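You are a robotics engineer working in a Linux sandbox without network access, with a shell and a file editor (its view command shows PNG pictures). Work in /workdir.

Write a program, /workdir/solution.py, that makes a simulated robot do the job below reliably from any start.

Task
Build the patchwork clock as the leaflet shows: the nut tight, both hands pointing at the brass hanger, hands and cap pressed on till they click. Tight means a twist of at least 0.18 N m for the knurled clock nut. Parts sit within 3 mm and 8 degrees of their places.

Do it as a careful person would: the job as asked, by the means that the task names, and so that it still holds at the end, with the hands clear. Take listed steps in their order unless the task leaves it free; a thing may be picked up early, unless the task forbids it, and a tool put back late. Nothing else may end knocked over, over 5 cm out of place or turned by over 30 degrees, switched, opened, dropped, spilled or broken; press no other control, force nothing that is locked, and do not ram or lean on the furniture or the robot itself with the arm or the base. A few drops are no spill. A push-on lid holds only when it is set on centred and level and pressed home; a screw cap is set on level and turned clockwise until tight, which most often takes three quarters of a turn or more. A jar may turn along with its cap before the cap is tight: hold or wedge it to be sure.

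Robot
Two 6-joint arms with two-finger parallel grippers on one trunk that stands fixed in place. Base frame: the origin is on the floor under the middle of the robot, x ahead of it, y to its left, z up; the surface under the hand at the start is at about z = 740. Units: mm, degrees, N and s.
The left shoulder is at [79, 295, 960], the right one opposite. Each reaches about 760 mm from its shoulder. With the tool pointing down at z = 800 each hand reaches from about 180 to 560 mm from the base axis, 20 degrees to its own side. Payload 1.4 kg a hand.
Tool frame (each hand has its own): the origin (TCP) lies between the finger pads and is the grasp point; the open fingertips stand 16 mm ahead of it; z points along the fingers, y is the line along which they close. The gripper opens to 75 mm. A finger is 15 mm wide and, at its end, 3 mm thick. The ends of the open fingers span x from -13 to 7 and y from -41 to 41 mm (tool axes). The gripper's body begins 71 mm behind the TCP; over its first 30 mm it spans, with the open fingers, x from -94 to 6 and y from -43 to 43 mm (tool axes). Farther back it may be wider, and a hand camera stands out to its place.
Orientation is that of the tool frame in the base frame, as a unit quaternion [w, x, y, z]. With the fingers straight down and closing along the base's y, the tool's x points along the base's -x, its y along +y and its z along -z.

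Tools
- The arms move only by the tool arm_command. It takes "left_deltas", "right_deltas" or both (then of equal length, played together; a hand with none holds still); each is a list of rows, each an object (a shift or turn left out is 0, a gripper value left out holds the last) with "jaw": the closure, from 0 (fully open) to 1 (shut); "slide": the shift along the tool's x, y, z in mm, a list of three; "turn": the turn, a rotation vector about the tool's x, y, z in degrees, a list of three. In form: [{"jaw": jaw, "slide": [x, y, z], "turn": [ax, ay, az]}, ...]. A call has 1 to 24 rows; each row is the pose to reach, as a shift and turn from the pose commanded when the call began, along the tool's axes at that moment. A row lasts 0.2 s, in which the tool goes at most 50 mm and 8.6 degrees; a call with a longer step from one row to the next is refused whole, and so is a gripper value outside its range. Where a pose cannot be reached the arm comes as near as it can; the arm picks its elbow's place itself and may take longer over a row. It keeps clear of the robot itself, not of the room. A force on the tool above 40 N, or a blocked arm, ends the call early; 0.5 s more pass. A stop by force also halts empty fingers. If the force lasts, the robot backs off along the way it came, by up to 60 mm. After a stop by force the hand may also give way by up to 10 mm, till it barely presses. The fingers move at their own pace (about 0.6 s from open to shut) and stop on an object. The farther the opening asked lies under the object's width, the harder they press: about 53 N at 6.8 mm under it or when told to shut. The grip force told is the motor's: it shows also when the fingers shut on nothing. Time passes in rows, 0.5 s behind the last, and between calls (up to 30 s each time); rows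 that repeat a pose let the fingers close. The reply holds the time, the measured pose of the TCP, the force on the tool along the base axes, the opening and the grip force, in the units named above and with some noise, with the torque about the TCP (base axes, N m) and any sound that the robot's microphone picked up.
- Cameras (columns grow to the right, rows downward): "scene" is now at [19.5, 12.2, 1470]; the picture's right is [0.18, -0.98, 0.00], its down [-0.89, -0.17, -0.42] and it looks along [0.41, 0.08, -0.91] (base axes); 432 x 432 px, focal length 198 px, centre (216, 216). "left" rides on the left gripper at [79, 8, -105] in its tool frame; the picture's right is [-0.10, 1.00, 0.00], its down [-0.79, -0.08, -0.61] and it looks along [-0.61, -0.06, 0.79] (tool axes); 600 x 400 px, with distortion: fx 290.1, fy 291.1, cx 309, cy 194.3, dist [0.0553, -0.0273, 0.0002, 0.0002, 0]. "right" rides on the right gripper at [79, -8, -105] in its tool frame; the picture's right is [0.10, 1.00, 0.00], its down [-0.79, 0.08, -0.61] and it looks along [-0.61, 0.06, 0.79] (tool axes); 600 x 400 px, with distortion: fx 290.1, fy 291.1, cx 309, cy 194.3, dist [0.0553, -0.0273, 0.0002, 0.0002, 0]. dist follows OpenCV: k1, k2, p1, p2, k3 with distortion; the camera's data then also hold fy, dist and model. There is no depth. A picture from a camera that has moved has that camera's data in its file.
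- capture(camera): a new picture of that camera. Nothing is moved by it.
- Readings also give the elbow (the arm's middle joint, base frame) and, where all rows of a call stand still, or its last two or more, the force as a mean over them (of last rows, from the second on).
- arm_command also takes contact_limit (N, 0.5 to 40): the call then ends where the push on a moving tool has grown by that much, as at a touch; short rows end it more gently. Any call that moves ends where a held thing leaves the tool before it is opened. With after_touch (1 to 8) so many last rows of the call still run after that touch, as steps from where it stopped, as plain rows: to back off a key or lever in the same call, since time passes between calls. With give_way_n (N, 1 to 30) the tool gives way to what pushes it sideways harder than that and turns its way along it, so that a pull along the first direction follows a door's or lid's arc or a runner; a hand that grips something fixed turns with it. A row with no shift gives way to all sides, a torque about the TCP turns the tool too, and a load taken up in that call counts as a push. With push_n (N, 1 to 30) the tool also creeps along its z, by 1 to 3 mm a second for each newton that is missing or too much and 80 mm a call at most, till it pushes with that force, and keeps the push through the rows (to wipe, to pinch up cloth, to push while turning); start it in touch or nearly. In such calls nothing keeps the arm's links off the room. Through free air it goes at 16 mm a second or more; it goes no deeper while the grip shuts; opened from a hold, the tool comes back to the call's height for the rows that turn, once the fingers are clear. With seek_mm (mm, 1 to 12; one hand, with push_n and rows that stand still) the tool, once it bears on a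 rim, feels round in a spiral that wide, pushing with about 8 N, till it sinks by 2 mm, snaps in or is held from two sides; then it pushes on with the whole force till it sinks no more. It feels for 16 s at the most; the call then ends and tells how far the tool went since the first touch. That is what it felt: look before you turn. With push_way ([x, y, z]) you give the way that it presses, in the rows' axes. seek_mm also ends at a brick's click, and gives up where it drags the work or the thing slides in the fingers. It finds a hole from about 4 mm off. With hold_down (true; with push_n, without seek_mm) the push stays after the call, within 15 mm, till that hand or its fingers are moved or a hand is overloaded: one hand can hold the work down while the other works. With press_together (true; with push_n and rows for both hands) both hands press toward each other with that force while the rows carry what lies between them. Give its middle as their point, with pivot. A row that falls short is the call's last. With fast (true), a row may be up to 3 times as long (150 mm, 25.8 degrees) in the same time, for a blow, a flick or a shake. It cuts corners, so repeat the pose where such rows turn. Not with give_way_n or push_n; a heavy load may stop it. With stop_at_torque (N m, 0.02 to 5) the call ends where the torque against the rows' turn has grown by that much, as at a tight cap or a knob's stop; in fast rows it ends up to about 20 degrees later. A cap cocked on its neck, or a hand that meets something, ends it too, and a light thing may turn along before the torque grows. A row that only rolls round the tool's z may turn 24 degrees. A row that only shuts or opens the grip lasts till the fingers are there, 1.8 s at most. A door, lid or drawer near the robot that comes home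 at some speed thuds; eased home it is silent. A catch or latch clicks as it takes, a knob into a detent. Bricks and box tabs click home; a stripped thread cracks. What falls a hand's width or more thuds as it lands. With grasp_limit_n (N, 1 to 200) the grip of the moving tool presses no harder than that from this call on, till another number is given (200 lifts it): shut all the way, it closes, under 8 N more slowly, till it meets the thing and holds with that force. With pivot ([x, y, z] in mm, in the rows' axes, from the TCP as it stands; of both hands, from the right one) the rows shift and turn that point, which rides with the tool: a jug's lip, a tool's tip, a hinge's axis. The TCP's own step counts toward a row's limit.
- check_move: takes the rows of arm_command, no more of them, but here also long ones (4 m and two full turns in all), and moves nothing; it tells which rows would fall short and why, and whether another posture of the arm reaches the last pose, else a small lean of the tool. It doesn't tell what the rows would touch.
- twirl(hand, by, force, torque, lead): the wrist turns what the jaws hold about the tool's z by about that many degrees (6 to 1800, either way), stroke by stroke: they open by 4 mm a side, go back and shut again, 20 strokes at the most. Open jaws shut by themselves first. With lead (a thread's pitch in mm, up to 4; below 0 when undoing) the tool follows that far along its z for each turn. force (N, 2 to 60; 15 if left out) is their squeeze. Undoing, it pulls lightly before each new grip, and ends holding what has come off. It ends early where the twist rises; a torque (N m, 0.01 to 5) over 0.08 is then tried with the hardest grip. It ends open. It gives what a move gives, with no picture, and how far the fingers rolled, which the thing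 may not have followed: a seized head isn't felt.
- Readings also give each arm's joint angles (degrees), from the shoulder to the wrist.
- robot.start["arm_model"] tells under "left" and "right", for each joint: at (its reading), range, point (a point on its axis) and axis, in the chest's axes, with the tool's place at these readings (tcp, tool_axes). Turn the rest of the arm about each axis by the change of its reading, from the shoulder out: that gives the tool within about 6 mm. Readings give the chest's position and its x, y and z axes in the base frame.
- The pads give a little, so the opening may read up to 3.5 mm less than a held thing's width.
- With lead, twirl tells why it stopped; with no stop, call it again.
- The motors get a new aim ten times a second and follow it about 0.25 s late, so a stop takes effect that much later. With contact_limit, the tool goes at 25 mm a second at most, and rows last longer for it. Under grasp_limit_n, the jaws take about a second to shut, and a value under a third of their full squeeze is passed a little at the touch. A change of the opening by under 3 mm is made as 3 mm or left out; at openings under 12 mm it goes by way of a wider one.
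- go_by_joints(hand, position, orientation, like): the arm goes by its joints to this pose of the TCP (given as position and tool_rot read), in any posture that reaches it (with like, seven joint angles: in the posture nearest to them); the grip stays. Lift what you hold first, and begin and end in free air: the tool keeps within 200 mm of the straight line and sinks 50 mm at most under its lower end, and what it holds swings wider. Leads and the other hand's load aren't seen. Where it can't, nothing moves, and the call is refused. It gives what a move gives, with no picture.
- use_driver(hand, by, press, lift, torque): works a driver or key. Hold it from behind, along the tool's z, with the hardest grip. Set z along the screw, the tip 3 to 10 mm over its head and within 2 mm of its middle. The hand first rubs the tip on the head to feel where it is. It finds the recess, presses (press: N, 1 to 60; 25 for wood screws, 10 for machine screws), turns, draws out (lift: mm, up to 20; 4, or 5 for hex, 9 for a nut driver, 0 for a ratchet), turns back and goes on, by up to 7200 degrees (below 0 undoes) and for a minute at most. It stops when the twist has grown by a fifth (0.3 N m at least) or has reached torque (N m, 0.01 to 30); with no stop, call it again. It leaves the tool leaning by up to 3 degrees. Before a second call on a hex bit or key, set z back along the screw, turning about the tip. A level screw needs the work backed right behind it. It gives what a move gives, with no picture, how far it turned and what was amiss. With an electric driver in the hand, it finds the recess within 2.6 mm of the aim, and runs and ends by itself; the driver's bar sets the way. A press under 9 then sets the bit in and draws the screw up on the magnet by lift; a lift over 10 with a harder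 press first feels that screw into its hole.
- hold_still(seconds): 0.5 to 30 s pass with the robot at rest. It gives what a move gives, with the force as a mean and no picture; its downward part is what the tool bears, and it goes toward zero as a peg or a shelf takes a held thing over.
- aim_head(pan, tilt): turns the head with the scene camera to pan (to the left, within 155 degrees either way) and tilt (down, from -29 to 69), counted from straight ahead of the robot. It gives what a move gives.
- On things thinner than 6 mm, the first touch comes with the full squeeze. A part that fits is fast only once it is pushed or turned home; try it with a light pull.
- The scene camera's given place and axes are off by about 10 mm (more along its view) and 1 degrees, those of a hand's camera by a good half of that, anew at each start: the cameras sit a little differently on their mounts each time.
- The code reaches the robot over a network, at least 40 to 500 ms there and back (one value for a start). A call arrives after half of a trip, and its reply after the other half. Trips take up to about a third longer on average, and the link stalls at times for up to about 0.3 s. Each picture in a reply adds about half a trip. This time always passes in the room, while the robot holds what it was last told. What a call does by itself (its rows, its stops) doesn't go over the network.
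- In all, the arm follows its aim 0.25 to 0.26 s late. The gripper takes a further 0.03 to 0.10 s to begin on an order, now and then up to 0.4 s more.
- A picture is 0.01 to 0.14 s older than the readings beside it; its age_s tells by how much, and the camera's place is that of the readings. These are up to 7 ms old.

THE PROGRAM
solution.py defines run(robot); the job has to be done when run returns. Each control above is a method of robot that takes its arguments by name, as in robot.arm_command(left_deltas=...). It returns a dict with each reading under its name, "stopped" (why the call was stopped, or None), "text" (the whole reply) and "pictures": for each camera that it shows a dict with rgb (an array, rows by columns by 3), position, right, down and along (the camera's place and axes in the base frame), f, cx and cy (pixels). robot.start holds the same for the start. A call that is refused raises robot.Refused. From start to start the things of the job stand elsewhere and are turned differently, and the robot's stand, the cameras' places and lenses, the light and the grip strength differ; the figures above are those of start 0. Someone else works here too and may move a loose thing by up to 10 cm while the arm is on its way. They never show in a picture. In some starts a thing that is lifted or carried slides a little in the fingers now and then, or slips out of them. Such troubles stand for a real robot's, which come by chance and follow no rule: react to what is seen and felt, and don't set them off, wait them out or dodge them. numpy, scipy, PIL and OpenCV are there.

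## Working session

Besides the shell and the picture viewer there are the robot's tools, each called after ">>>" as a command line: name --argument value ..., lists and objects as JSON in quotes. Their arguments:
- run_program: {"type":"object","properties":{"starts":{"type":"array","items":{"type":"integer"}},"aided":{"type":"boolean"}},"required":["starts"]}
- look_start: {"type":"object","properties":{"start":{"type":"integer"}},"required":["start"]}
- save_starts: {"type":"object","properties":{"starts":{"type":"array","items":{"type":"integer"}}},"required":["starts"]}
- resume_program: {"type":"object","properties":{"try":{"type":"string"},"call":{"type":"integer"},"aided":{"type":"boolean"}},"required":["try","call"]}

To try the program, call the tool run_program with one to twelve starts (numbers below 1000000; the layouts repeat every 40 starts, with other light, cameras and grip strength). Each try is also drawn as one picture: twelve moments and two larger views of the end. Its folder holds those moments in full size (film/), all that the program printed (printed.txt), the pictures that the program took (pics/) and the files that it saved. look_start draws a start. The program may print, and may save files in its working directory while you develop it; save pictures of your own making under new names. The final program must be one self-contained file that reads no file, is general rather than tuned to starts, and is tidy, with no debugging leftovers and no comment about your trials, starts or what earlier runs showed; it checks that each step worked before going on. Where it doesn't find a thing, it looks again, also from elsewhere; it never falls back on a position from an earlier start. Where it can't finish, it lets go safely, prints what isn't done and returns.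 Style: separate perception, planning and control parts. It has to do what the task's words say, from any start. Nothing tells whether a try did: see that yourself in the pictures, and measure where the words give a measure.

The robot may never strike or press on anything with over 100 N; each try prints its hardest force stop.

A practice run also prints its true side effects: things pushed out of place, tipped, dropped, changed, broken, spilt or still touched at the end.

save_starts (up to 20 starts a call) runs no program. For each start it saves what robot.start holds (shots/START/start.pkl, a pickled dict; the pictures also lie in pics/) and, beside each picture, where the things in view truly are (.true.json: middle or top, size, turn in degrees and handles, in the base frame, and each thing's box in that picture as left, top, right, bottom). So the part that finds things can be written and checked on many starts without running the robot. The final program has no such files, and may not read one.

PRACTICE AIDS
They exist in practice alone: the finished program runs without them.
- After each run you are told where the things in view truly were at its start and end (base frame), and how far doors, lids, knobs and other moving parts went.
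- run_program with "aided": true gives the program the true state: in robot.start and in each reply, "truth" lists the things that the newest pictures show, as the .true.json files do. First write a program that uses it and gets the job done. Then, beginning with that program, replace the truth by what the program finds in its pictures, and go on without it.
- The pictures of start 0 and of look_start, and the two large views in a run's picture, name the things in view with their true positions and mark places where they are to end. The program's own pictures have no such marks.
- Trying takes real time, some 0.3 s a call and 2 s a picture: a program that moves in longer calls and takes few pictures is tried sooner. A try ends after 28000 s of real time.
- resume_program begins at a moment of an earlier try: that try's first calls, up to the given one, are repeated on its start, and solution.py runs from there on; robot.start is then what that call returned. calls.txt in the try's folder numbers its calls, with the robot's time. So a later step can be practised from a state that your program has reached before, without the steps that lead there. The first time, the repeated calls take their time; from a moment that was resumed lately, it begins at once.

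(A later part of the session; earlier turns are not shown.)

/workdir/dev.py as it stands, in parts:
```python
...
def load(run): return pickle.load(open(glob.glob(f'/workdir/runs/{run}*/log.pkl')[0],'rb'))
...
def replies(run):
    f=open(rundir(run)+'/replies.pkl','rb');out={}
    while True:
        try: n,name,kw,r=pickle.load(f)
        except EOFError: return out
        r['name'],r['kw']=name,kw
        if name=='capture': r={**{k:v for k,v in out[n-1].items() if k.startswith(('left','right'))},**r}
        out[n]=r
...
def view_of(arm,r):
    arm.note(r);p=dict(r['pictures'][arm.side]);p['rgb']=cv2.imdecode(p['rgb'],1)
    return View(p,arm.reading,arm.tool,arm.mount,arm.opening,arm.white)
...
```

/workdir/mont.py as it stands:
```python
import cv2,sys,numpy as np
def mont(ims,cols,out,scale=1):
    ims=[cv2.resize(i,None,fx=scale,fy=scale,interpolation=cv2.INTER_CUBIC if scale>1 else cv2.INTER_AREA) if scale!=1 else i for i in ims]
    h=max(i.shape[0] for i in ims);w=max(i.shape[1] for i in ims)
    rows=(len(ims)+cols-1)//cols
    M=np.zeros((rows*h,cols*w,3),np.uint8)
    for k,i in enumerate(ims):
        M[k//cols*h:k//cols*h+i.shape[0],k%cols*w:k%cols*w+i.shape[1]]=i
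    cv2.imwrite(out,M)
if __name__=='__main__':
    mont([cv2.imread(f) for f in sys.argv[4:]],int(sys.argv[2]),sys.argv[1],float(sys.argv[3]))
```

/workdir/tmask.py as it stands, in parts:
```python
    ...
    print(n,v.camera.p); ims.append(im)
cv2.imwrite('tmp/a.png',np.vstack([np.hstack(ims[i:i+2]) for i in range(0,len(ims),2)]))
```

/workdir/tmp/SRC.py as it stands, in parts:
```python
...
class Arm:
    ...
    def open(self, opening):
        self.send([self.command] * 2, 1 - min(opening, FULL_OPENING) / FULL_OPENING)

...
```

```bash
cd /workdir && W=260 ./lg 038_start19 "travel miss right|TEXT|TROUBLE|step right|REFUSED" 0 140 | head -50; python - <<'EOF'
from dev import *
R=replies('038_start19')
for n in (0,1,2,7,31,37,39,41,43,109,111,113,115):
    r=R[n];print(n,r['name'],r['right_position'],r['right_joint angles'],r['right_wrist_force'],r['right_elbow'])
r=R[0];mont([cv2.imdecode(r['pictures'][c]['rgb'],1)[...,::-1].copy() for c in ('right',)]+[cv2.imdecode(R[n]['pictures']['right']['rgb'],1)[...,::-1].copy() for n in (38,42,112)],2,'tmp/a.png',1)
EOF
```

```text
[1 1s] in step right
[2 4s] travel miss right [ 38.32 -22.17 29.62 -7.87 -10.97 1.09]
[6 10s] in step right
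[7 12s] travel miss right [ 37.8 -22.79 27.8 -7.92 -10.57 1.17]
[10 17s] in step right
[11 20s] travel miss right [ 37.82 -22.71 27.22 -7.81 -10.48 1.11]
[14 24s] in step right
[15 26s] travel miss right [ 37.9 -22.81 26.58 -7.79 -10.3 1.12]
[18 30s] in step right
[19 32s] travel miss right [ 37.82 -22.94 26.9 -7.82 -10.39 1.1 ]
[22 39s] in step right
[23 41s] travel miss right [ 37.81 -22.73 26.42 -7.77 -10.28 1.12]
[26 46s] in step right
[27 48s] travel miss right [ 37.39 -23.19 26.27 -7.88 -10.19 1.15]
[30 52s] in step right
[31 55s] travel miss right [ 37.41 -23.21 26.22 -7.77 -10.19 1.11]
[36 68s] in step right
[37 72s] travel miss right [ 55.82 -5.97 9.94 -2.56 -15.08 0.63]
[39 75s] travel miss right [-28.57 -5.43 2.79 -1.18 7.08 -0.62]
[41 79s] travel miss right [-65.57 2.01 10.46 0.29 14.77 -1.51]
[43 83s] travel miss right [-4.68 0.64 -7.81 0.47 1.65 0.17]
[45 89s] travel miss right [-2.07 1.99 -5.79 -0.35 0.89 0.12]
[47 92s] travel miss right [-0.09 -1.86 -5.63 -0.27 0.76 -0.35]
[49 95s] travel miss right [-3.26 -0.66 -4.34 -0.34 0.95 0.05]
[51 100s] travel miss right [-1.21 -2.68 -1.34 -0.29 0.34 0.2 ]
[54 110s] travel miss right [-0.3 0.95 -6.59 -0.37 0.66 -0.14]
[56 115s] travel miss right [-0.73 -1.12 -4.34 -0.6 0.36 0.24]
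[58 119s] travel miss right [-1.44 -4.28 -8.59 -0.91 0.94 0.08]
[60 124s] travel miss right [ 1.32 -0.31 -0.53 -0.1 -0.12 0. ]
[62 130s] travel miss right [-1.76 0.5 -5.81 -0.48 0.45 -0.08]
[64 136s] travel miss right [ 0.63 -0.17 -2.5 -0.41 0.3 -0.03]
[67 144s] travel miss right [-3.6 2.26 -2.34 0.42 0.53 0.12]
[86 192s] in step right
[88 200s] travel miss right [-0.38 0.03 -3.24 -0.31 0.44 0.02]
[91 215s] travel miss right [-1.97 0.72 -1.05 0.02 0.26 0.1 ]
[110 250s] in step right
[111 253s] travel miss right [ 2.24 29.92 0.09 7.8 -0.32 -0.91]
[113 257s] travel miss right [ 2.22 0.17 1.49 -0.15 -0.24 -0.13]
[115 260s] travel miss right [-23.89 -1.61 6.68 -0.71 4.95 -0.7 ]
[117 263s] travel miss right [-0.96 0.22 -1.25 0. 0.22 0.22]
[119 268s] travel miss right [ 0.17 1.71 -1.32 0.22 -0.12 -0.25]
[121 271s] travel miss right [ 1.13 0.07 -3.67 -0.12 0.26 0.28]
[123 274s] travel miss right [-0.49 0.62 -0.15 0.05 -0.24 0.16]
[125 278s] travel miss right [ 2.03 0.47 0.01 0.37 -0.4 0.23]
[128 287s] travel miss right [-0.4 -1.98 -2.22 -0.3 0.37 -0.15]
[130 290s] travel miss right [-2.3 0.86 -1.99 -0.27 0.24 0.41]
[132 295s] travel miss right [ 1.25 -1.91 -0.61 -0.29 -0.54 -0.38]
[134 301s] travel miss right [-1.93 -0.6 -1.72 -0.34 0.17 0.28]
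[137 309s] travel miss right [-0.7 -2.6 -8.29 -0.42 0.8 -0.11]
[139 314s] travel miss right [ 0.37 -0.07 1.21 0.06 -0.37 -0.07]
0 start [294.8, -405.1, 965.9] [-20.5, 6.7, 0.0, 100.8, 73.5, 90.3, -20.0] [1.1, 0.9, -0.7] [108.1, -318.0, 1222.0]
1 go_by_joints [294.9, -404.9, 965.9] [-20.5, 6.7, 0.0, 100.8, 73.5, 90.3, -20.0] [0.3, -0.6, 0.6] [108.1, -318.0, 1222.0]
2 arm_command [288.3, -402.2, 960.1] [-17.9, -7.8, 0.0, 116.1, 58.8, 94.3, -19.5] [4.3, 0.2, 20.4] [45.0, -295.0, 1222.0]
7 arm_command [287.7, -402.9, 958.2] [-17.9, -7.5, 0.0, 116.2, 58.7, 94.4, -19.6] [3.8, 3.5, 21.1] [46.1, -295.2, 1221.9]
31 arm_command [287.4, -403.2, 956.6] [-18.1, -7.2, 0.0, 116.2, 58.7, 94.4, -19.7] [4.5, 5.4, 23.0] [48.1, -296.0, 1222.0]
37 arm_command [285.4, -423.1, 969.2] [-33.0, 2.3, 0.0, 104.4, 69.1, 83.9, 2.8] [15.5, 3.1, 14.9] [85.0, -316.9, 1224.0]
39 arm_command [294.9, -405.7, 959.6] [-21.9, 12.1, 0.0, 97.2, 76.7, 94.1, 1.5] [-8.0, 0.1, 1.6] [129.8, -328.1, 1218.0]
41 arm_command [360.0, -391.7, 958.3] [-15.1, 23.1, 0.0, 82.7, 78.6, 94.0, 1.8] [-14.8, -0.3, 7.2] [178.9, -331.9, 1202.9]
43 arm_command [434.4, -366.9, 982.0] [-10.0, 7.2, 0.0, 98.3, 46.2, 90.6, 1.0] [6.5, -2.4, 1.3] [112.1, -308.9, 1221.8]
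109 arm_command [245.8, -379.3, 928.5] [-18.8, -4.6, 0.0, 120.9, 64.1, 90.4, -18.8] [2.3, 0.3, 0.0] [59.0, -299.9, 1223.0]
111 arm_command [249.4, -408.4, 965.5] [-35.2, 1.4, 0.0, 107.6, 75.0, 84.0, 4.4] [-1.3, 11.2, -3.8] [82.0, -315.1, 1223.9]
113 arm_command [374.0, -442.6, 967.0] [-24.5, 25.9, 0.0, 75.6, 78.1, 90.5, 1.9] [-7.0, 2.9, -3.0] [183.0, -356.0, 1198.0]
115 arm_command [448.9, -434.9, 963.3] [-18.1, 38.1, 0.0, 56.9, 79.5, 92.8, 1.4] [-13.2, 3.3, 0.0] [233.9, -357.0, 1167.9]
```

View /workdir/tmp/a.png

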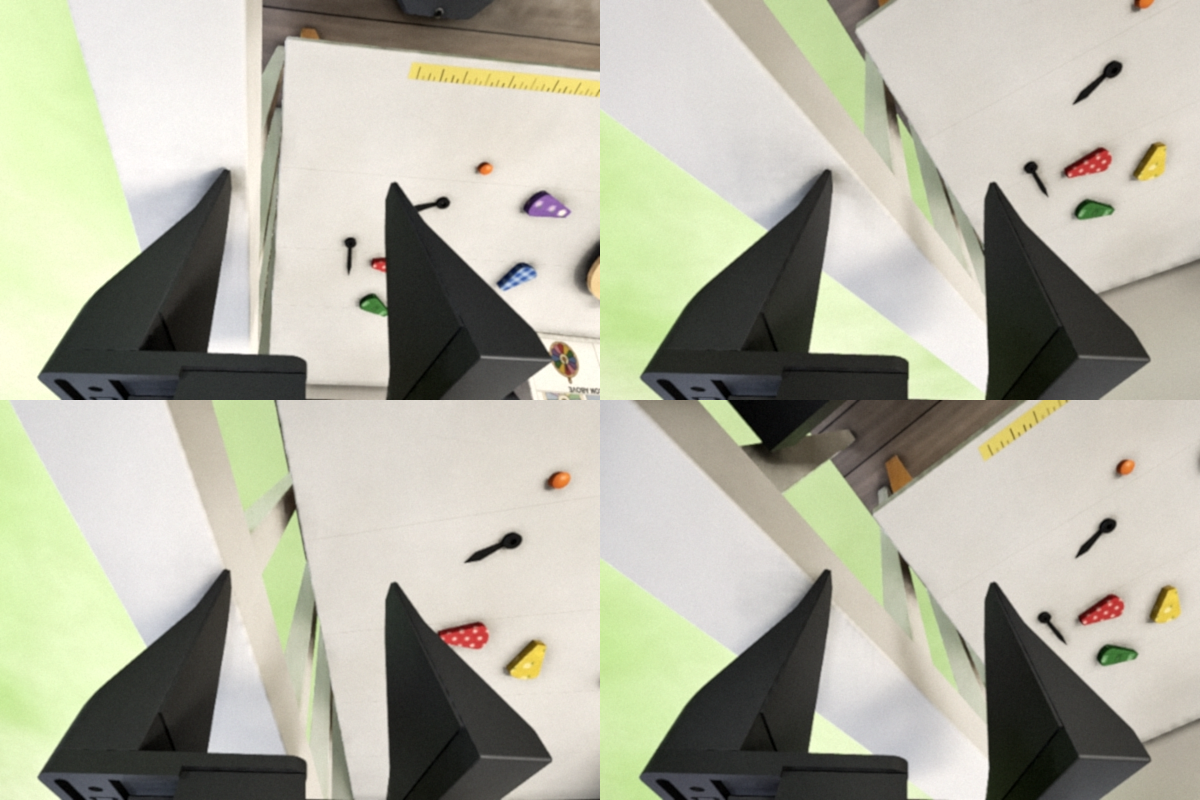

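```bash
cd /workdir && W=330 ./lg 037_start9 "travel miss|TEXT|TROUBLE|PLAN|REFUSED" 1055 1100 | head -20; W=330 ./lg 038_start18 "travel miss|TEXT|TROUBLE|PLAN|REFUSED" 276 284;  W=330 ./lg 038_start19 "travel miss|TEXT|TROUBLE|PLAN|REFUSED" 1215 1230; python - <<'EOF'
from dev import *
ims=[]
for s in range(20):
    st=pickle.load(open(f'shots/{s}/start.pkl','rb'));im=st['pictures']['right']['rgb'].copy();cv2.putText(im,f"{s} {np.round(st['right_position'])}",(5,390),0,.8,(255,0,0),2);ims.append(im)
mont(ims,5,'tmp/a.png',.55)
EOF
```

```text
[1065 2240s] TEXT arm_command None right hand out of reach, approached as far as the arm can: row 9 (row 9: the arm would meet the robots body; short by 16.0 mm and 2.0 degrees
[1065 2240s] REFUSED go_by_joints it found no way there; nothing moved
[1065 2240s] travel miss right [ 13.96 -33.08 -1.21 -0.07 0.66 -5.59]
[1072 2253s] PLAN (cap, right, lean, 5, exact, True, cramp 0, from, [ 314.85, -176.11, 740. ], to, [348.85, 38.18, 809.5 ], seat, q, [28., 27., 38., 21., 1., -6.], [ 50., 49., -20., 57., 0., 7.] 0.5s
[1073 2258s] travel miss right [ 8.94 -37.87 -3.93 -0.73 1.22 -6.06]
[1074 2258s] TROUBLE in sight_part the cap has moved
[1074 2258s] PLAN (cap, right, lean, 5, exact, True, cramp 0, from, [ 327.7 , -206.63, 740. ], to, [348.85, 38.18, 809.5 ], seat, q, [20., 27., 38., 21., 0., 1.], [ 50., 49., -20., 57., 0., 7.] 0.4s
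[1075 2260s] travel miss right [ 6.78 -37.29 -2.86 -0.67 1.04 -5.19]
[1090 2291s] TROUBLE in poise something is in the way of the right hand
[1095 2302s] travel miss right [ -6.71 -27.45 1.2 -0.67 0.35 -5.76]
[1097 2309s] travel miss left [-1.96 -3.15 -1.2 -0.01 0.01 -0.33]
[1099 2314s] travel miss left [ 1.98 1.36 0.01 0.68 -0.64 0.66]
[276 581s] TEXT check_move None left hand would fall short: row 1, 3, 4 (row 1: joint 4 at its end (1 is at the shoulder; short by 35.0 mm and 3.0 degrees; no clear posture reaches the last pose from here; it does with the tool turned by [-14.0, 25.0, 8.0] degrees about the base axes
[279 591s] travel miss left [ 0.26 0.07 -1.03 -0.09 -0.19 -0.15]
[280 591s] TROUBLE in sight_part the yellow petal is no longer there
[281 592s] TEXT arm_command None left hand out of reach, approached as far as the arm can: row 2 (row 2: the arm would meet the robots body; short by 15.0 mm and 4.0 degrees
[282 593s] travel miss left [ -20.74 10.17 -105.73 2.14 2.19 -5.91]
[284 594s] TEXT arm_command None left hand out of reach, approached as far as the arm can: row 2 (row 2: the arm would meet the robots body; short by 3.0 mm and 1.0 degrees
[1222 2659s] PLAN (minute hand, right, lean, 0, exact, False, cramp 0, from, [ 516.12, -307.73, 740. ], to, [390., -40., 740.], RELAY, q, [-7., 49., -3., 45., -0., 97.], [37., 51., -6., 46., 1., 29.] 0.4s
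[1224 2670s] travel miss left [ 1.68 -0.38 0.21 -0.01 0.13 -0.29]
[1227 2678s] travel miss right [ -7.09 -2.31 -13.24 -0.61 2.67 -1.23]
```

View /workdir/tmp/a.png

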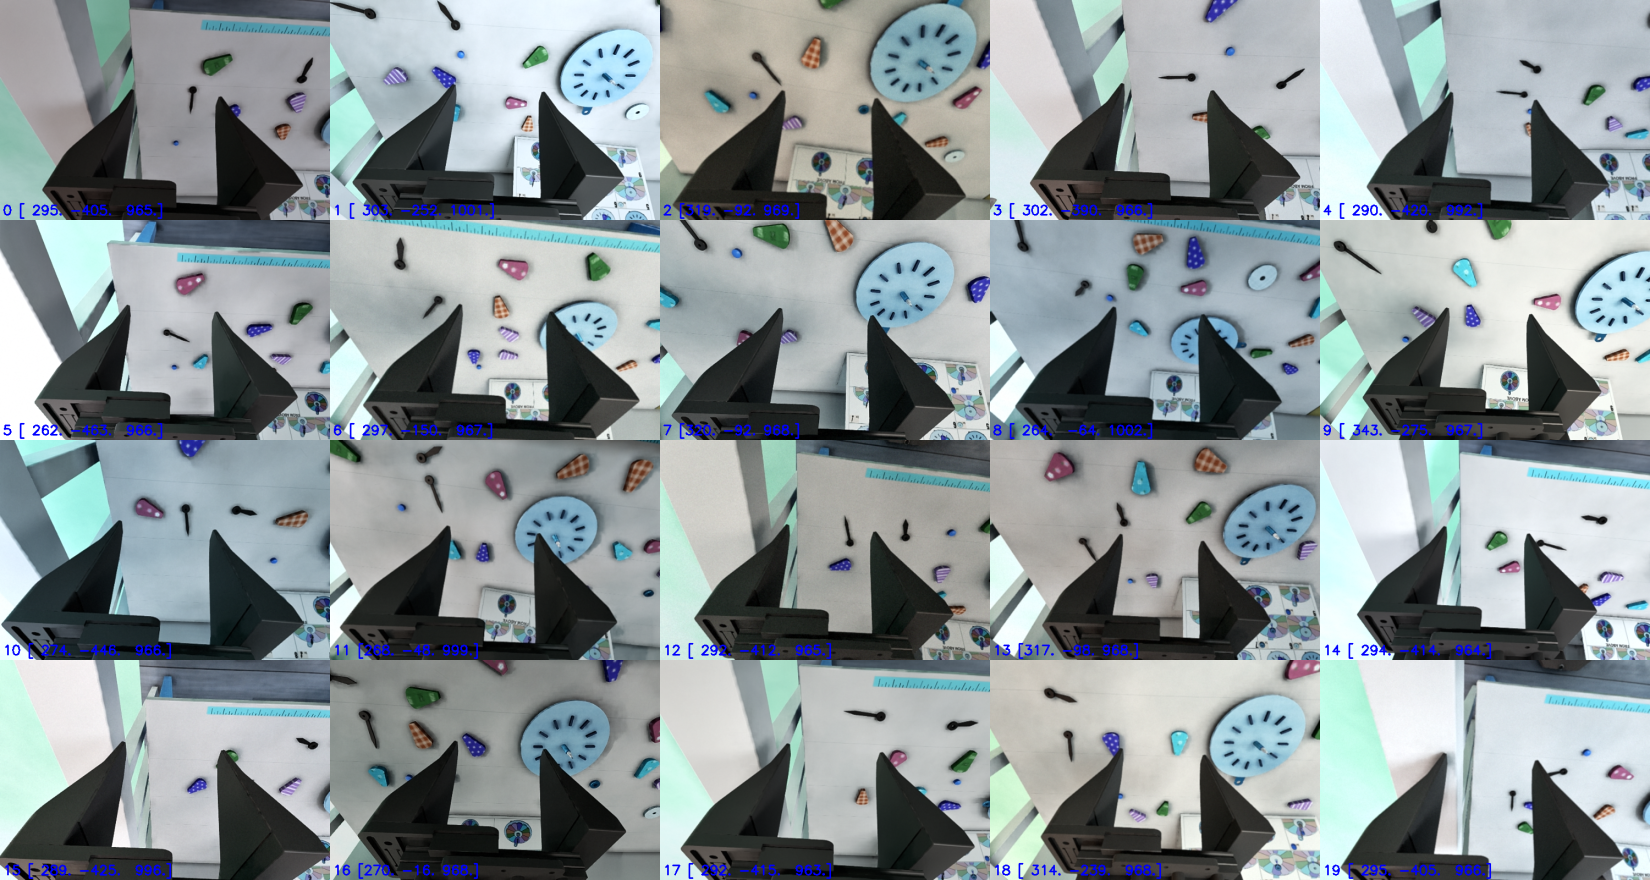

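```bash
cd /workdir && wc -l src/*.py && cat src/a_geometry.py src/b_shapes.py
```

```text
   211 src/a_geometry.py
   116 src/b_shapes.py
   640 src/c_perception.py
   552 src/d_planning.py
   305 src/e_control.py
   753 src/f_task.py
  2577 total
import itertools

import cv2
import numpy as np
from scipy.optimize import least_squares

# ======================================================================== geometry

UP = np.array([0.0, 0.0, 1.0])
TOOL_DOWN = np.diag([-1.0, 1.0, -1.0])


def rot_x(deg):
    c, s = np.cos(np.radians(deg)), np.sin(np.radians(deg))
    return np.array([[1, 0, 0], [0, c, -s], [0, s, c]])


def rot_y(deg):
    c, s = np.cos(np.radians(deg)), np.sin(np.radians(deg))
    return np.array([[c, 0, s], [0, 1, 0], [-s, 0, c]])


def rot_z(deg):
    c, s = np.cos(np.radians(deg)), np.sin(np.radians(deg))
    return np.array([[c, -s, 0], [s, c, 0], [0, 0, 1]])


def from_rotvec(deg):
    return cv2.Rodrigues(np.radians(np.asarray(deg, float)))[0]


def to_rotvec(R):
    axis = np.array([R[2, 1] - R[1, 2], R[0, 2] - R[2, 0], R[1, 0] - R[0, 1]]) / 2
    sine, cosine = np.linalg.norm(axis), (np.trace(R) - 1) / 2
    if sine < 1e-4 and cosine < 0:
        return np.degrees(cv2.Rodrigues(R)[0].ravel())
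    return axis * np.degrees(np.arctan2(sine, cosine)) / max(sine, 1e-12)


def from_quaternion(quat):
    w, *v = np.asarray(quat, float) / np.linalg.norm(quat)
    K = np.array([[0, -v[2], v[1]], [v[2], 0, -v[0]], [-v[1], v[0], 0]])
    return np.eye(3) + 2 * w * K + 2 * K @ K


def to_quaternion(R):
    turn = np.radians(to_rotvec(R))
    angle = np.linalg.norm(turn)
    return [float(np.cos(angle / 2)), *map(float, turn * np.sin(angle / 2) / max(angle, 1e-12))]


def nearest_rotation(M):
    u, _, v = np.linalg.svd(M)
    return u @ v


def wrap(deg):
    return (deg + 180.0) % 360.0 - 180.0


def bearing(v):
    return float(np.degrees(np.arctan2(v[1], v[0])))


def flat_distance(a, b):
    return float(np.hypot(a[0] - b[0], a[1] - b[1]))


class Pose:
    """A rigid frame: origin p (mm) and axes R (columns) in its parent frame."""

    def __init__(self, p=(0, 0, 0), R=None):
        self.p = np.array(p, float)
        self.R = np.eye(3) if R is None else R

    def __matmul__(self, other):
        return Pose(self.p + self.R @ other.p, self.R @ other.R)

    def __call__(self, points):
        return np.asarray(points, float) @ self.R.T + self.p

    def inverse(self):
        return Pose(-self.R.T @ self.p, self.R.T)

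    def shifted(self, offset):
        return Pose(self.p + offset, self.R)

    def raised(self, height):
        return self.shifted(UP * height)

    def nudged(self, step):
        """Shifted by step[:3] and turned about its own origin by step[3:], in the parent's axes."""
        return Pose(self.p + step[:3], from_rotvec(step[3:]) @ self.R)

    def swung(self, point, angle):
        """Turned about the upright through one of its own points."""
        return Pose(self(point), rot_z(angle) @ self.R) @ Pose(-np.asarray(point, float))

    def step_to(self, other):
        return np.r_[other.p - self.p, to_rotvec(other.R @ self.R.T)]

    @property
    def yaw(self):
        return bearing(self.R[:, 0])

    @property
    def tilt(self):
        return float(np.degrees(np.arccos(np.clip(self.R[2, 2], -1, 1))))


def level_pose(p, yaw):
    return Pose(p, rot_z(yaw))


class Kinematics:
    """Closed-form kinematics of one arm. Joints: base, shoulder, elbow, wrist pitch, wrist yaw, roll.

    offsets: the true joint angles less the readings. The readings of the tool's place are right at one pose.
    """

    SHOULDER_OUT = 20.0
    UPPER_ARM = 264.0
    FOREARM = np.array([245.0, 0.0, 60.0])
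    WRIST = 74.0
    HAND = np.array([166.3, 0.0, -44.0])
    FLANGE_TO_TOOL = np.array([[0.0, 0, 1], [0, 1, 0], [-1, 0, 0]])
    FOOT_TILT = -1.1
    USUAL_OFFSETS = np.array([0, 1.1, 0, 0, 0, 0])
    OFFSET_SPREADS = np.array([0.5, 0.35, 0.45, 2.5, 1.5, 2.8])

    def __init__(self, side, offsets=USUAL_OFFSETS):
        self.sign = 1 if side == "right" else -1
        self.base = np.array([60.0, -300.0 * self.sign, 960.0])
        self.low = np.array([-148.0, -88, -62, -88, -88, -118])    # the elbow is kept from straightening
        self.high = np.array([148.0, 118, 85, 88, 88, 118])
        self.offsets, self.foot = offsets, Pose()
        trusted, tilt = Pose([400, self.base[1], 860], TOOL_DOWN), rot_y(self.FOOT_TILT)
        self.foot = Pose(trusted.p - tilt @ self.forward(self.inverse(trusted) + offsets).p, tilt)

    def joints_from_reading(self, angles):
        s = self.sign
        return np.array([s * angles[0], angles[1], angles[3] - 90, angles[4], s * (90 - angles[5]), s * angles[6]])

    def reading_from_joints(self, q):
        s = self.sign
        return [float(v) for v in (s * q[0], q[1], 0, q[2] + 90, q[3], 90 - s * q[4], s * q[5])]

    def chain(self, q):
        """The tool's pose, and a point and the direction of each joint's axis."""
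        R1 = rot_z(q[0])
        R2 = R1 @ rot_y(q[1])
        R3 = R2 @ rot_y(q[2])
        R4 = R3 @ rot_y(q[3])
        R5 = R4 @ rot_z(q[4])
        R6 = R5 @ rot_x(q[5])
        shoulder = self.base + R1[:, 0] * self.SHOULDER_OUT
        elbow = shoulder + R2[:, 2] * self.UPPER_ARM
        pitch = elbow + R3 @ self.FOREARM
        wrist = pitch + R4[:, 0] * self.WRIST
        points = np.array([self.base, shoulder, elbow, pitch, wrist, wrist])
        axes = np.array([UP, R1[:, 1], R1[:, 1], R1[:, 1], R4[:, 2], R5[:, 0]])
        return self.foot @ Pose(wrist + R6 @ self.HAND, R6 @ self.FLANGE_TO_TOOL), self.foot(points), axes @ self.foot.R.T

    def forward(self, q):
        return self.chain(q)[0]

    def as_read(self, reading):
        """The tool's pose as the robot reckons it from readings or commands of the joints."""
        return self.foot.inverse() @ self.forward(reading)

    def jacobian(self, q, point=None):
        """Shift of a point on the tool (mm) and turn of the tool (degrees) for each degree of each joint."""
        tool, points, axes = self.chain(q)
        point = tool.p if point is None else point
        return np.vstack([np.cross(axes, point - points).T * np.pi / 180, axes.T])

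    def inverse(self, tool):
        """The joints for a pose, whatever their ranges; the arm is stretched out toward a pose beyond its reach."""
        tool = self.foot.inverse() @ tool
        flange = tool.R @ self.FLANGE_TO_TOOL.T
        wrist = tool.p - flange @ self.HAND - self.base
        q1 = bearing(wrist)
        M = rot_z(-q1) @ flange
        pitch = np.arctan2(-M[2, 0], M[0, 0])
        x = np.hypot(wrist[0], wrist[1]) - self.SHOULDER_OUT - self.WRIST * np.cos(pitch)
        z = wrist[2] + self.WRIST * np.sin(pitch)
        a, b = self.UPPER_ARM, np.hypot(*self.FOREARM[::2])
        span = min(max(np.hypot(x, z), 40), a + b - 0.1)
        q2 = np.arctan2(x, z) - np.arccos((a * a + span * span - b * b) / (2 * a * span))
        q3 = np.pi - np.arccos((a * a + b * b - span * span) / (2 * a * b)) - np.arctan2(*self.FOREARM[::2])
        q5, q6 = np.arcsin(min(max(M[1, 0], -1), 1)), np.arctan2(-M[1, 2], M[1, 1])
        return np.r_[q1, np.degrees([q2, q3, pitch - q2 - q3, q5, q6])]

    def margin(self, q):
        """Degrees left to the nearest end of a joint's range."""
        return float(min((q - self.offsets - self.low).min(), (self.high + self.offsets - q).min()))

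    def nearest(self, tool, point):
        """Joints for a pose; where it is out of reach, the tool leans so that the point on it keeps its place."""
        q, low, high = self.inverse(tool), self.low + self.offsets + 3, self.high + self.offsets - 3
        if self.margin(q) >= 3:
            return q
        q, weight = np.clip(q, low, high), np.array([1, 1, 1, 0.15, 0.15, 0.15])
        for _ in range(15):
            now = self.forward(q)
            error = np.r_[tool(point) - now(point), to_rotvec(tool.R @ now.R.T)] * weight
            J = self.jacobian(q, now(point)) * weight[:, None]
            pull = J.T @ error
            J[:, ((q <= low) & (pull < 0)) | ((q >= high) & (pull > 0))] = 0
            q = np.clip(q + np.clip(np.linalg.solve(J.T @ J + 0.01 * np.eye(6), J.T @ error), -8, 8), low, high)
        return q


# ======================================================================== the kit and the gripper


def prism(outline, bottom, top):
    outline = np.asarray(outline, float)
    return np.vstack([np.c_[outline, np.full(len(outline), float(z))] for z in (bottom, top)])


def mirrored(half):
    return list(half) + [(x, -y) for x, y in reversed(half) if y]


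def circle(radius, corners=24):
    a = np.arange(corners) * 2 * np.pi / corners
    return radius * np.c_[np.cos(a), np.sin(a)]


def cylinder(radius, bottom, top, corners=24):
    return prism(circle(radius, corners), bottom, top)


class Kind:
    """A sort of part, as convex solids. Its frame lies in its underside, x toward a wide end or a point."""

    def __init__(self, name, colour, solids, hole=0.0, count=1):
        self.name, self.colour, self.solids, self.hole, self.count = name, colour, solids, hole, count
        points = np.vstack(solids)
        self.height = float(points[:, 2].max())
        self.radius = float(np.hypot(points[:, 0], points[:, 1]).max())
        self.is_petal, self.is_hand = name.endswith("petal"), name.endswith("hand")
        self.is_round = not (self.is_petal or self.is_hand)
        self.depth_spread = 1.5 if self.is_petal else 0.1       # only a large outline tells how far away it is
        self.middle = np.array([0.35 * self.radius if self.is_hand else 4.0 * self.is_petal, 0, self.height / 2])

    def overturned(self, pose):
        """The pose with the same outline and the other side up."""
        return pose @ Pose(UP * (10.5 if self.is_petal else self.height), rot_x(180))

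    def at(self, pose):
        return [pose(solid) for solid in self.solids]


PETAL_OUTLINE = np.array(mirrored([(-29.45, 5.8), (18.7, 18.65), (23.4, 16.9), (27.2, 11.7), (29.45, 3.8)]))
PETAL_BODY = np.vstack([prism(PETAL_OUTLINE, 0, 10.5), prism(0.4 * PETAL_OUTLINE, 11.5, 12)])
PETAL_COLOURS = ("red", "yellow", "green", "blue", "purple", "pink")
PETALS = [Kind(colour + " petal", colour, [PETAL_BODY], count=2) for colour in PETAL_COLOURS]
HUB = cylinder(9.0, 0, 6.2)
MEDALLION = Kind("medallion", "cream", [cylinder(28.0, 0, 8, 36)], hole=5.3)
NUT = Kind("nut", "brass", [cylinder(12.6, 0, 8)], hole=5.2)
HOUR_HAND = Kind("hour hand", "black", [HUB, prism(mirrored([(7, 3.05), (35, 6), (50, 0)]), 0.6, 2)], hole=3.55)
MINUTE_HAND = Kind("minute hand", "black", [HUB, prism(mirrored([(7, 3.0), (53.3, 4), (76, 0)]), 0.6, 2)], hole=2.55)
CAP = Kind("cap", "orange", [np.vstack([cylinder(7.3, 0, 8), cylinder(3.6, 9.2, 9.5, 12)])], hole=1.5)
FASTENERS = [NUT, HOUR_HAND, MINUTE_HAND, CAP]
KINDS = [*PETALS, MEDALLION, *FASTENERS]            # in the leaflet's order

# The plate's frame lies in its face, at the shaft, with x toward the hanger.
TABLE_HEIGHT = 740.0
FACE_HEIGHT = TABLE_HEIGHT + 23.5
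PLATE_RADIUS = 94.0
PLATE_DISC = np.vstack([cylinder(PLATE_RADIUS, -6.8, -0.9, 96), cylinder(PLATE_RADIUS - 0.9, -7.7, 0, 96)])
HANGER = prism(mirrored([(90, 11), (113, 11), (118.5, 9.5), (122.5, 5.5), (124, 0)]), -5.5, -2.5)
RIB_HEIGHT = 5.4
RIBS = [prism(mirrored([(47.45, 2), (66.8, 2)]), 0, RIB_HEIGHT) @ rot_z(-30 * hour).T for hour in range(12)]
PETAL_SEATS = [level_pose(rot_z(-30 * hour)[:, 0] * 53.5, -30 * hour) for hour in range(12)]
SHAFT_STEPS = [(1.2, 50.5), (2.25, 45.5), (3.25, 37.5), (4.9, 28.7)]        # the radius and the top of each
SHAFT = [cylinder(radius, 0, top, 12) for radius, top in SHAFT_STEPS]
SHAFT_HEIGHT = SHAFT_STEPS[0][1]
SEATS = {kind: PETAL_SEATS[hour::6] for hour, kind in enumerate(PETALS)}
SEATS.update({kind: [Pose([0, 0, height])] for kind, height in (
    (MEDALLION, 12.0), (NUT, 20.0), (HOUR_HAND, 30.0), (MINUTE_HAND, 38.0), (CAP, 46.0))})
FREE_DROPS = {MEDALLION: 12.0, NUT: 24.7, HOUR_HAND: 31.5, MINUTE_HAND: 40.0, CAP: 47.0}    # how low each goes with no force

# One finger in tool axes, y counted from its pad: the edges that the hand camera sees, and its bulk.
FINGER_EDGES = np.array([[5.64, 17.05, -34.5], [5.61, 12.05, -22.5], [5.45, 7.67, -11.6], [5.44, 2.73, 15.86],
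                         [4.54, 0.34, 16.03], [-5.62, 0.28, 15.94], [-18.41, 0.25, 1.66], [-28.4, 0.92, -9.5],
                         [-49.51, 2.18, -34.5]])
FINGER_SOLIDS = [np.array([[5.5, 0, 16], [5.5, 2.8, 16], [-5.6, 0, 16], [-5.6, 2.8, 16],
                           [5.5, 0, -11.6], [5.5, 7.7, -11.6], [-30, 0, -11.6], [-30, 7.7, -11.6]]),
                 np.array([[5.5, 0, -11.6], [5.5, 7.7, -11.6], [-30, 0, -11.6], [-30, 7.7, -11.6],
                           [6, 0, -72], [6, 34, -62], [6, 34, -72], [-82, 0, -72], [-82, 24, -72]])]
PAD_OUTLINE = np.array([[5.5, 0, -11.6], [5.5, 0, 16], [-5.6, 0, 16], [-30, 0, -11.6]])
PALM = prism(mirrored([(-94, 48), (10, 48)]), -100, -63)
CAMERA_BODY = np.array([[x, y, z] for y in (-30, 30) for x, z in ((62, -118), (96, -92), (110, -110), (76, -136))])
# What the robot keeps apart: points of the hand, each with its least distance to the platform and to the arm's foot.
HAND_SPHERES = np.array([[x, side * y, z, platform, foot] for side in (-1, 1) for x, y, z, platform, foot in (
    (95, 12, -122, 15, 62), (-6, 34, 0, 25, 64), (-1, 53, -54, 19, 81), (-85, 50, -59, 22, 84), (-42, 16, -65, 57, 116))])
KEEP_OUT_MIDDLE, KEEP_OUT_HALF_SIZE = np.array([0, 0, 823.5]), np.array([157, 427, 30.5])
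PLATFORM_FRONT, PLATFORM_END, PLATFORM_HEIGHTS = 167.0, 420.0, (793.5, 854.0)      # the black slab under the arms
FINGERTIP = np.array([0.0, 0.0, 16.0])
FULL_OPENING = 75.0


def finger_points(points, opening):
    """The given points of a finger, for both fingers, in tool axes."""
    return [(points + [0, opening / 2, 0]) * [1, side, 1] for side in (-1, 1)]


def gripper_solids(opening):
    return [PALM] + [solid for piece in FINGER_SOLIDS for solid in finger_points(piece, opening)]


def filled(solid, steps):
    """Points on the straight lines between all corners of a convex solid."""
    a, b = np.triu_indices(len(solid), 1)
    points = np.linspace(solid[a], solid[b], steps).reshape(-1, 3)
    return np.unique(np.round(points / 1.5), axis=0) * 1.5


FINGER_CLOUD = np.vstack([FINGER_SOLIDS[0], filled(FINGER_SOLIDS[0], 7), filled(FINGER_SOLIDS[1], 7)])
BODY_CLOUD = np.vstack([filled(PALM, 5), filled(CAMERA_BODY, 4)])


def gripper_cloud(opening):
    return np.vstack([BODY_CLOUD, *finger_points(FINGER_CLOUD, opening)])
```

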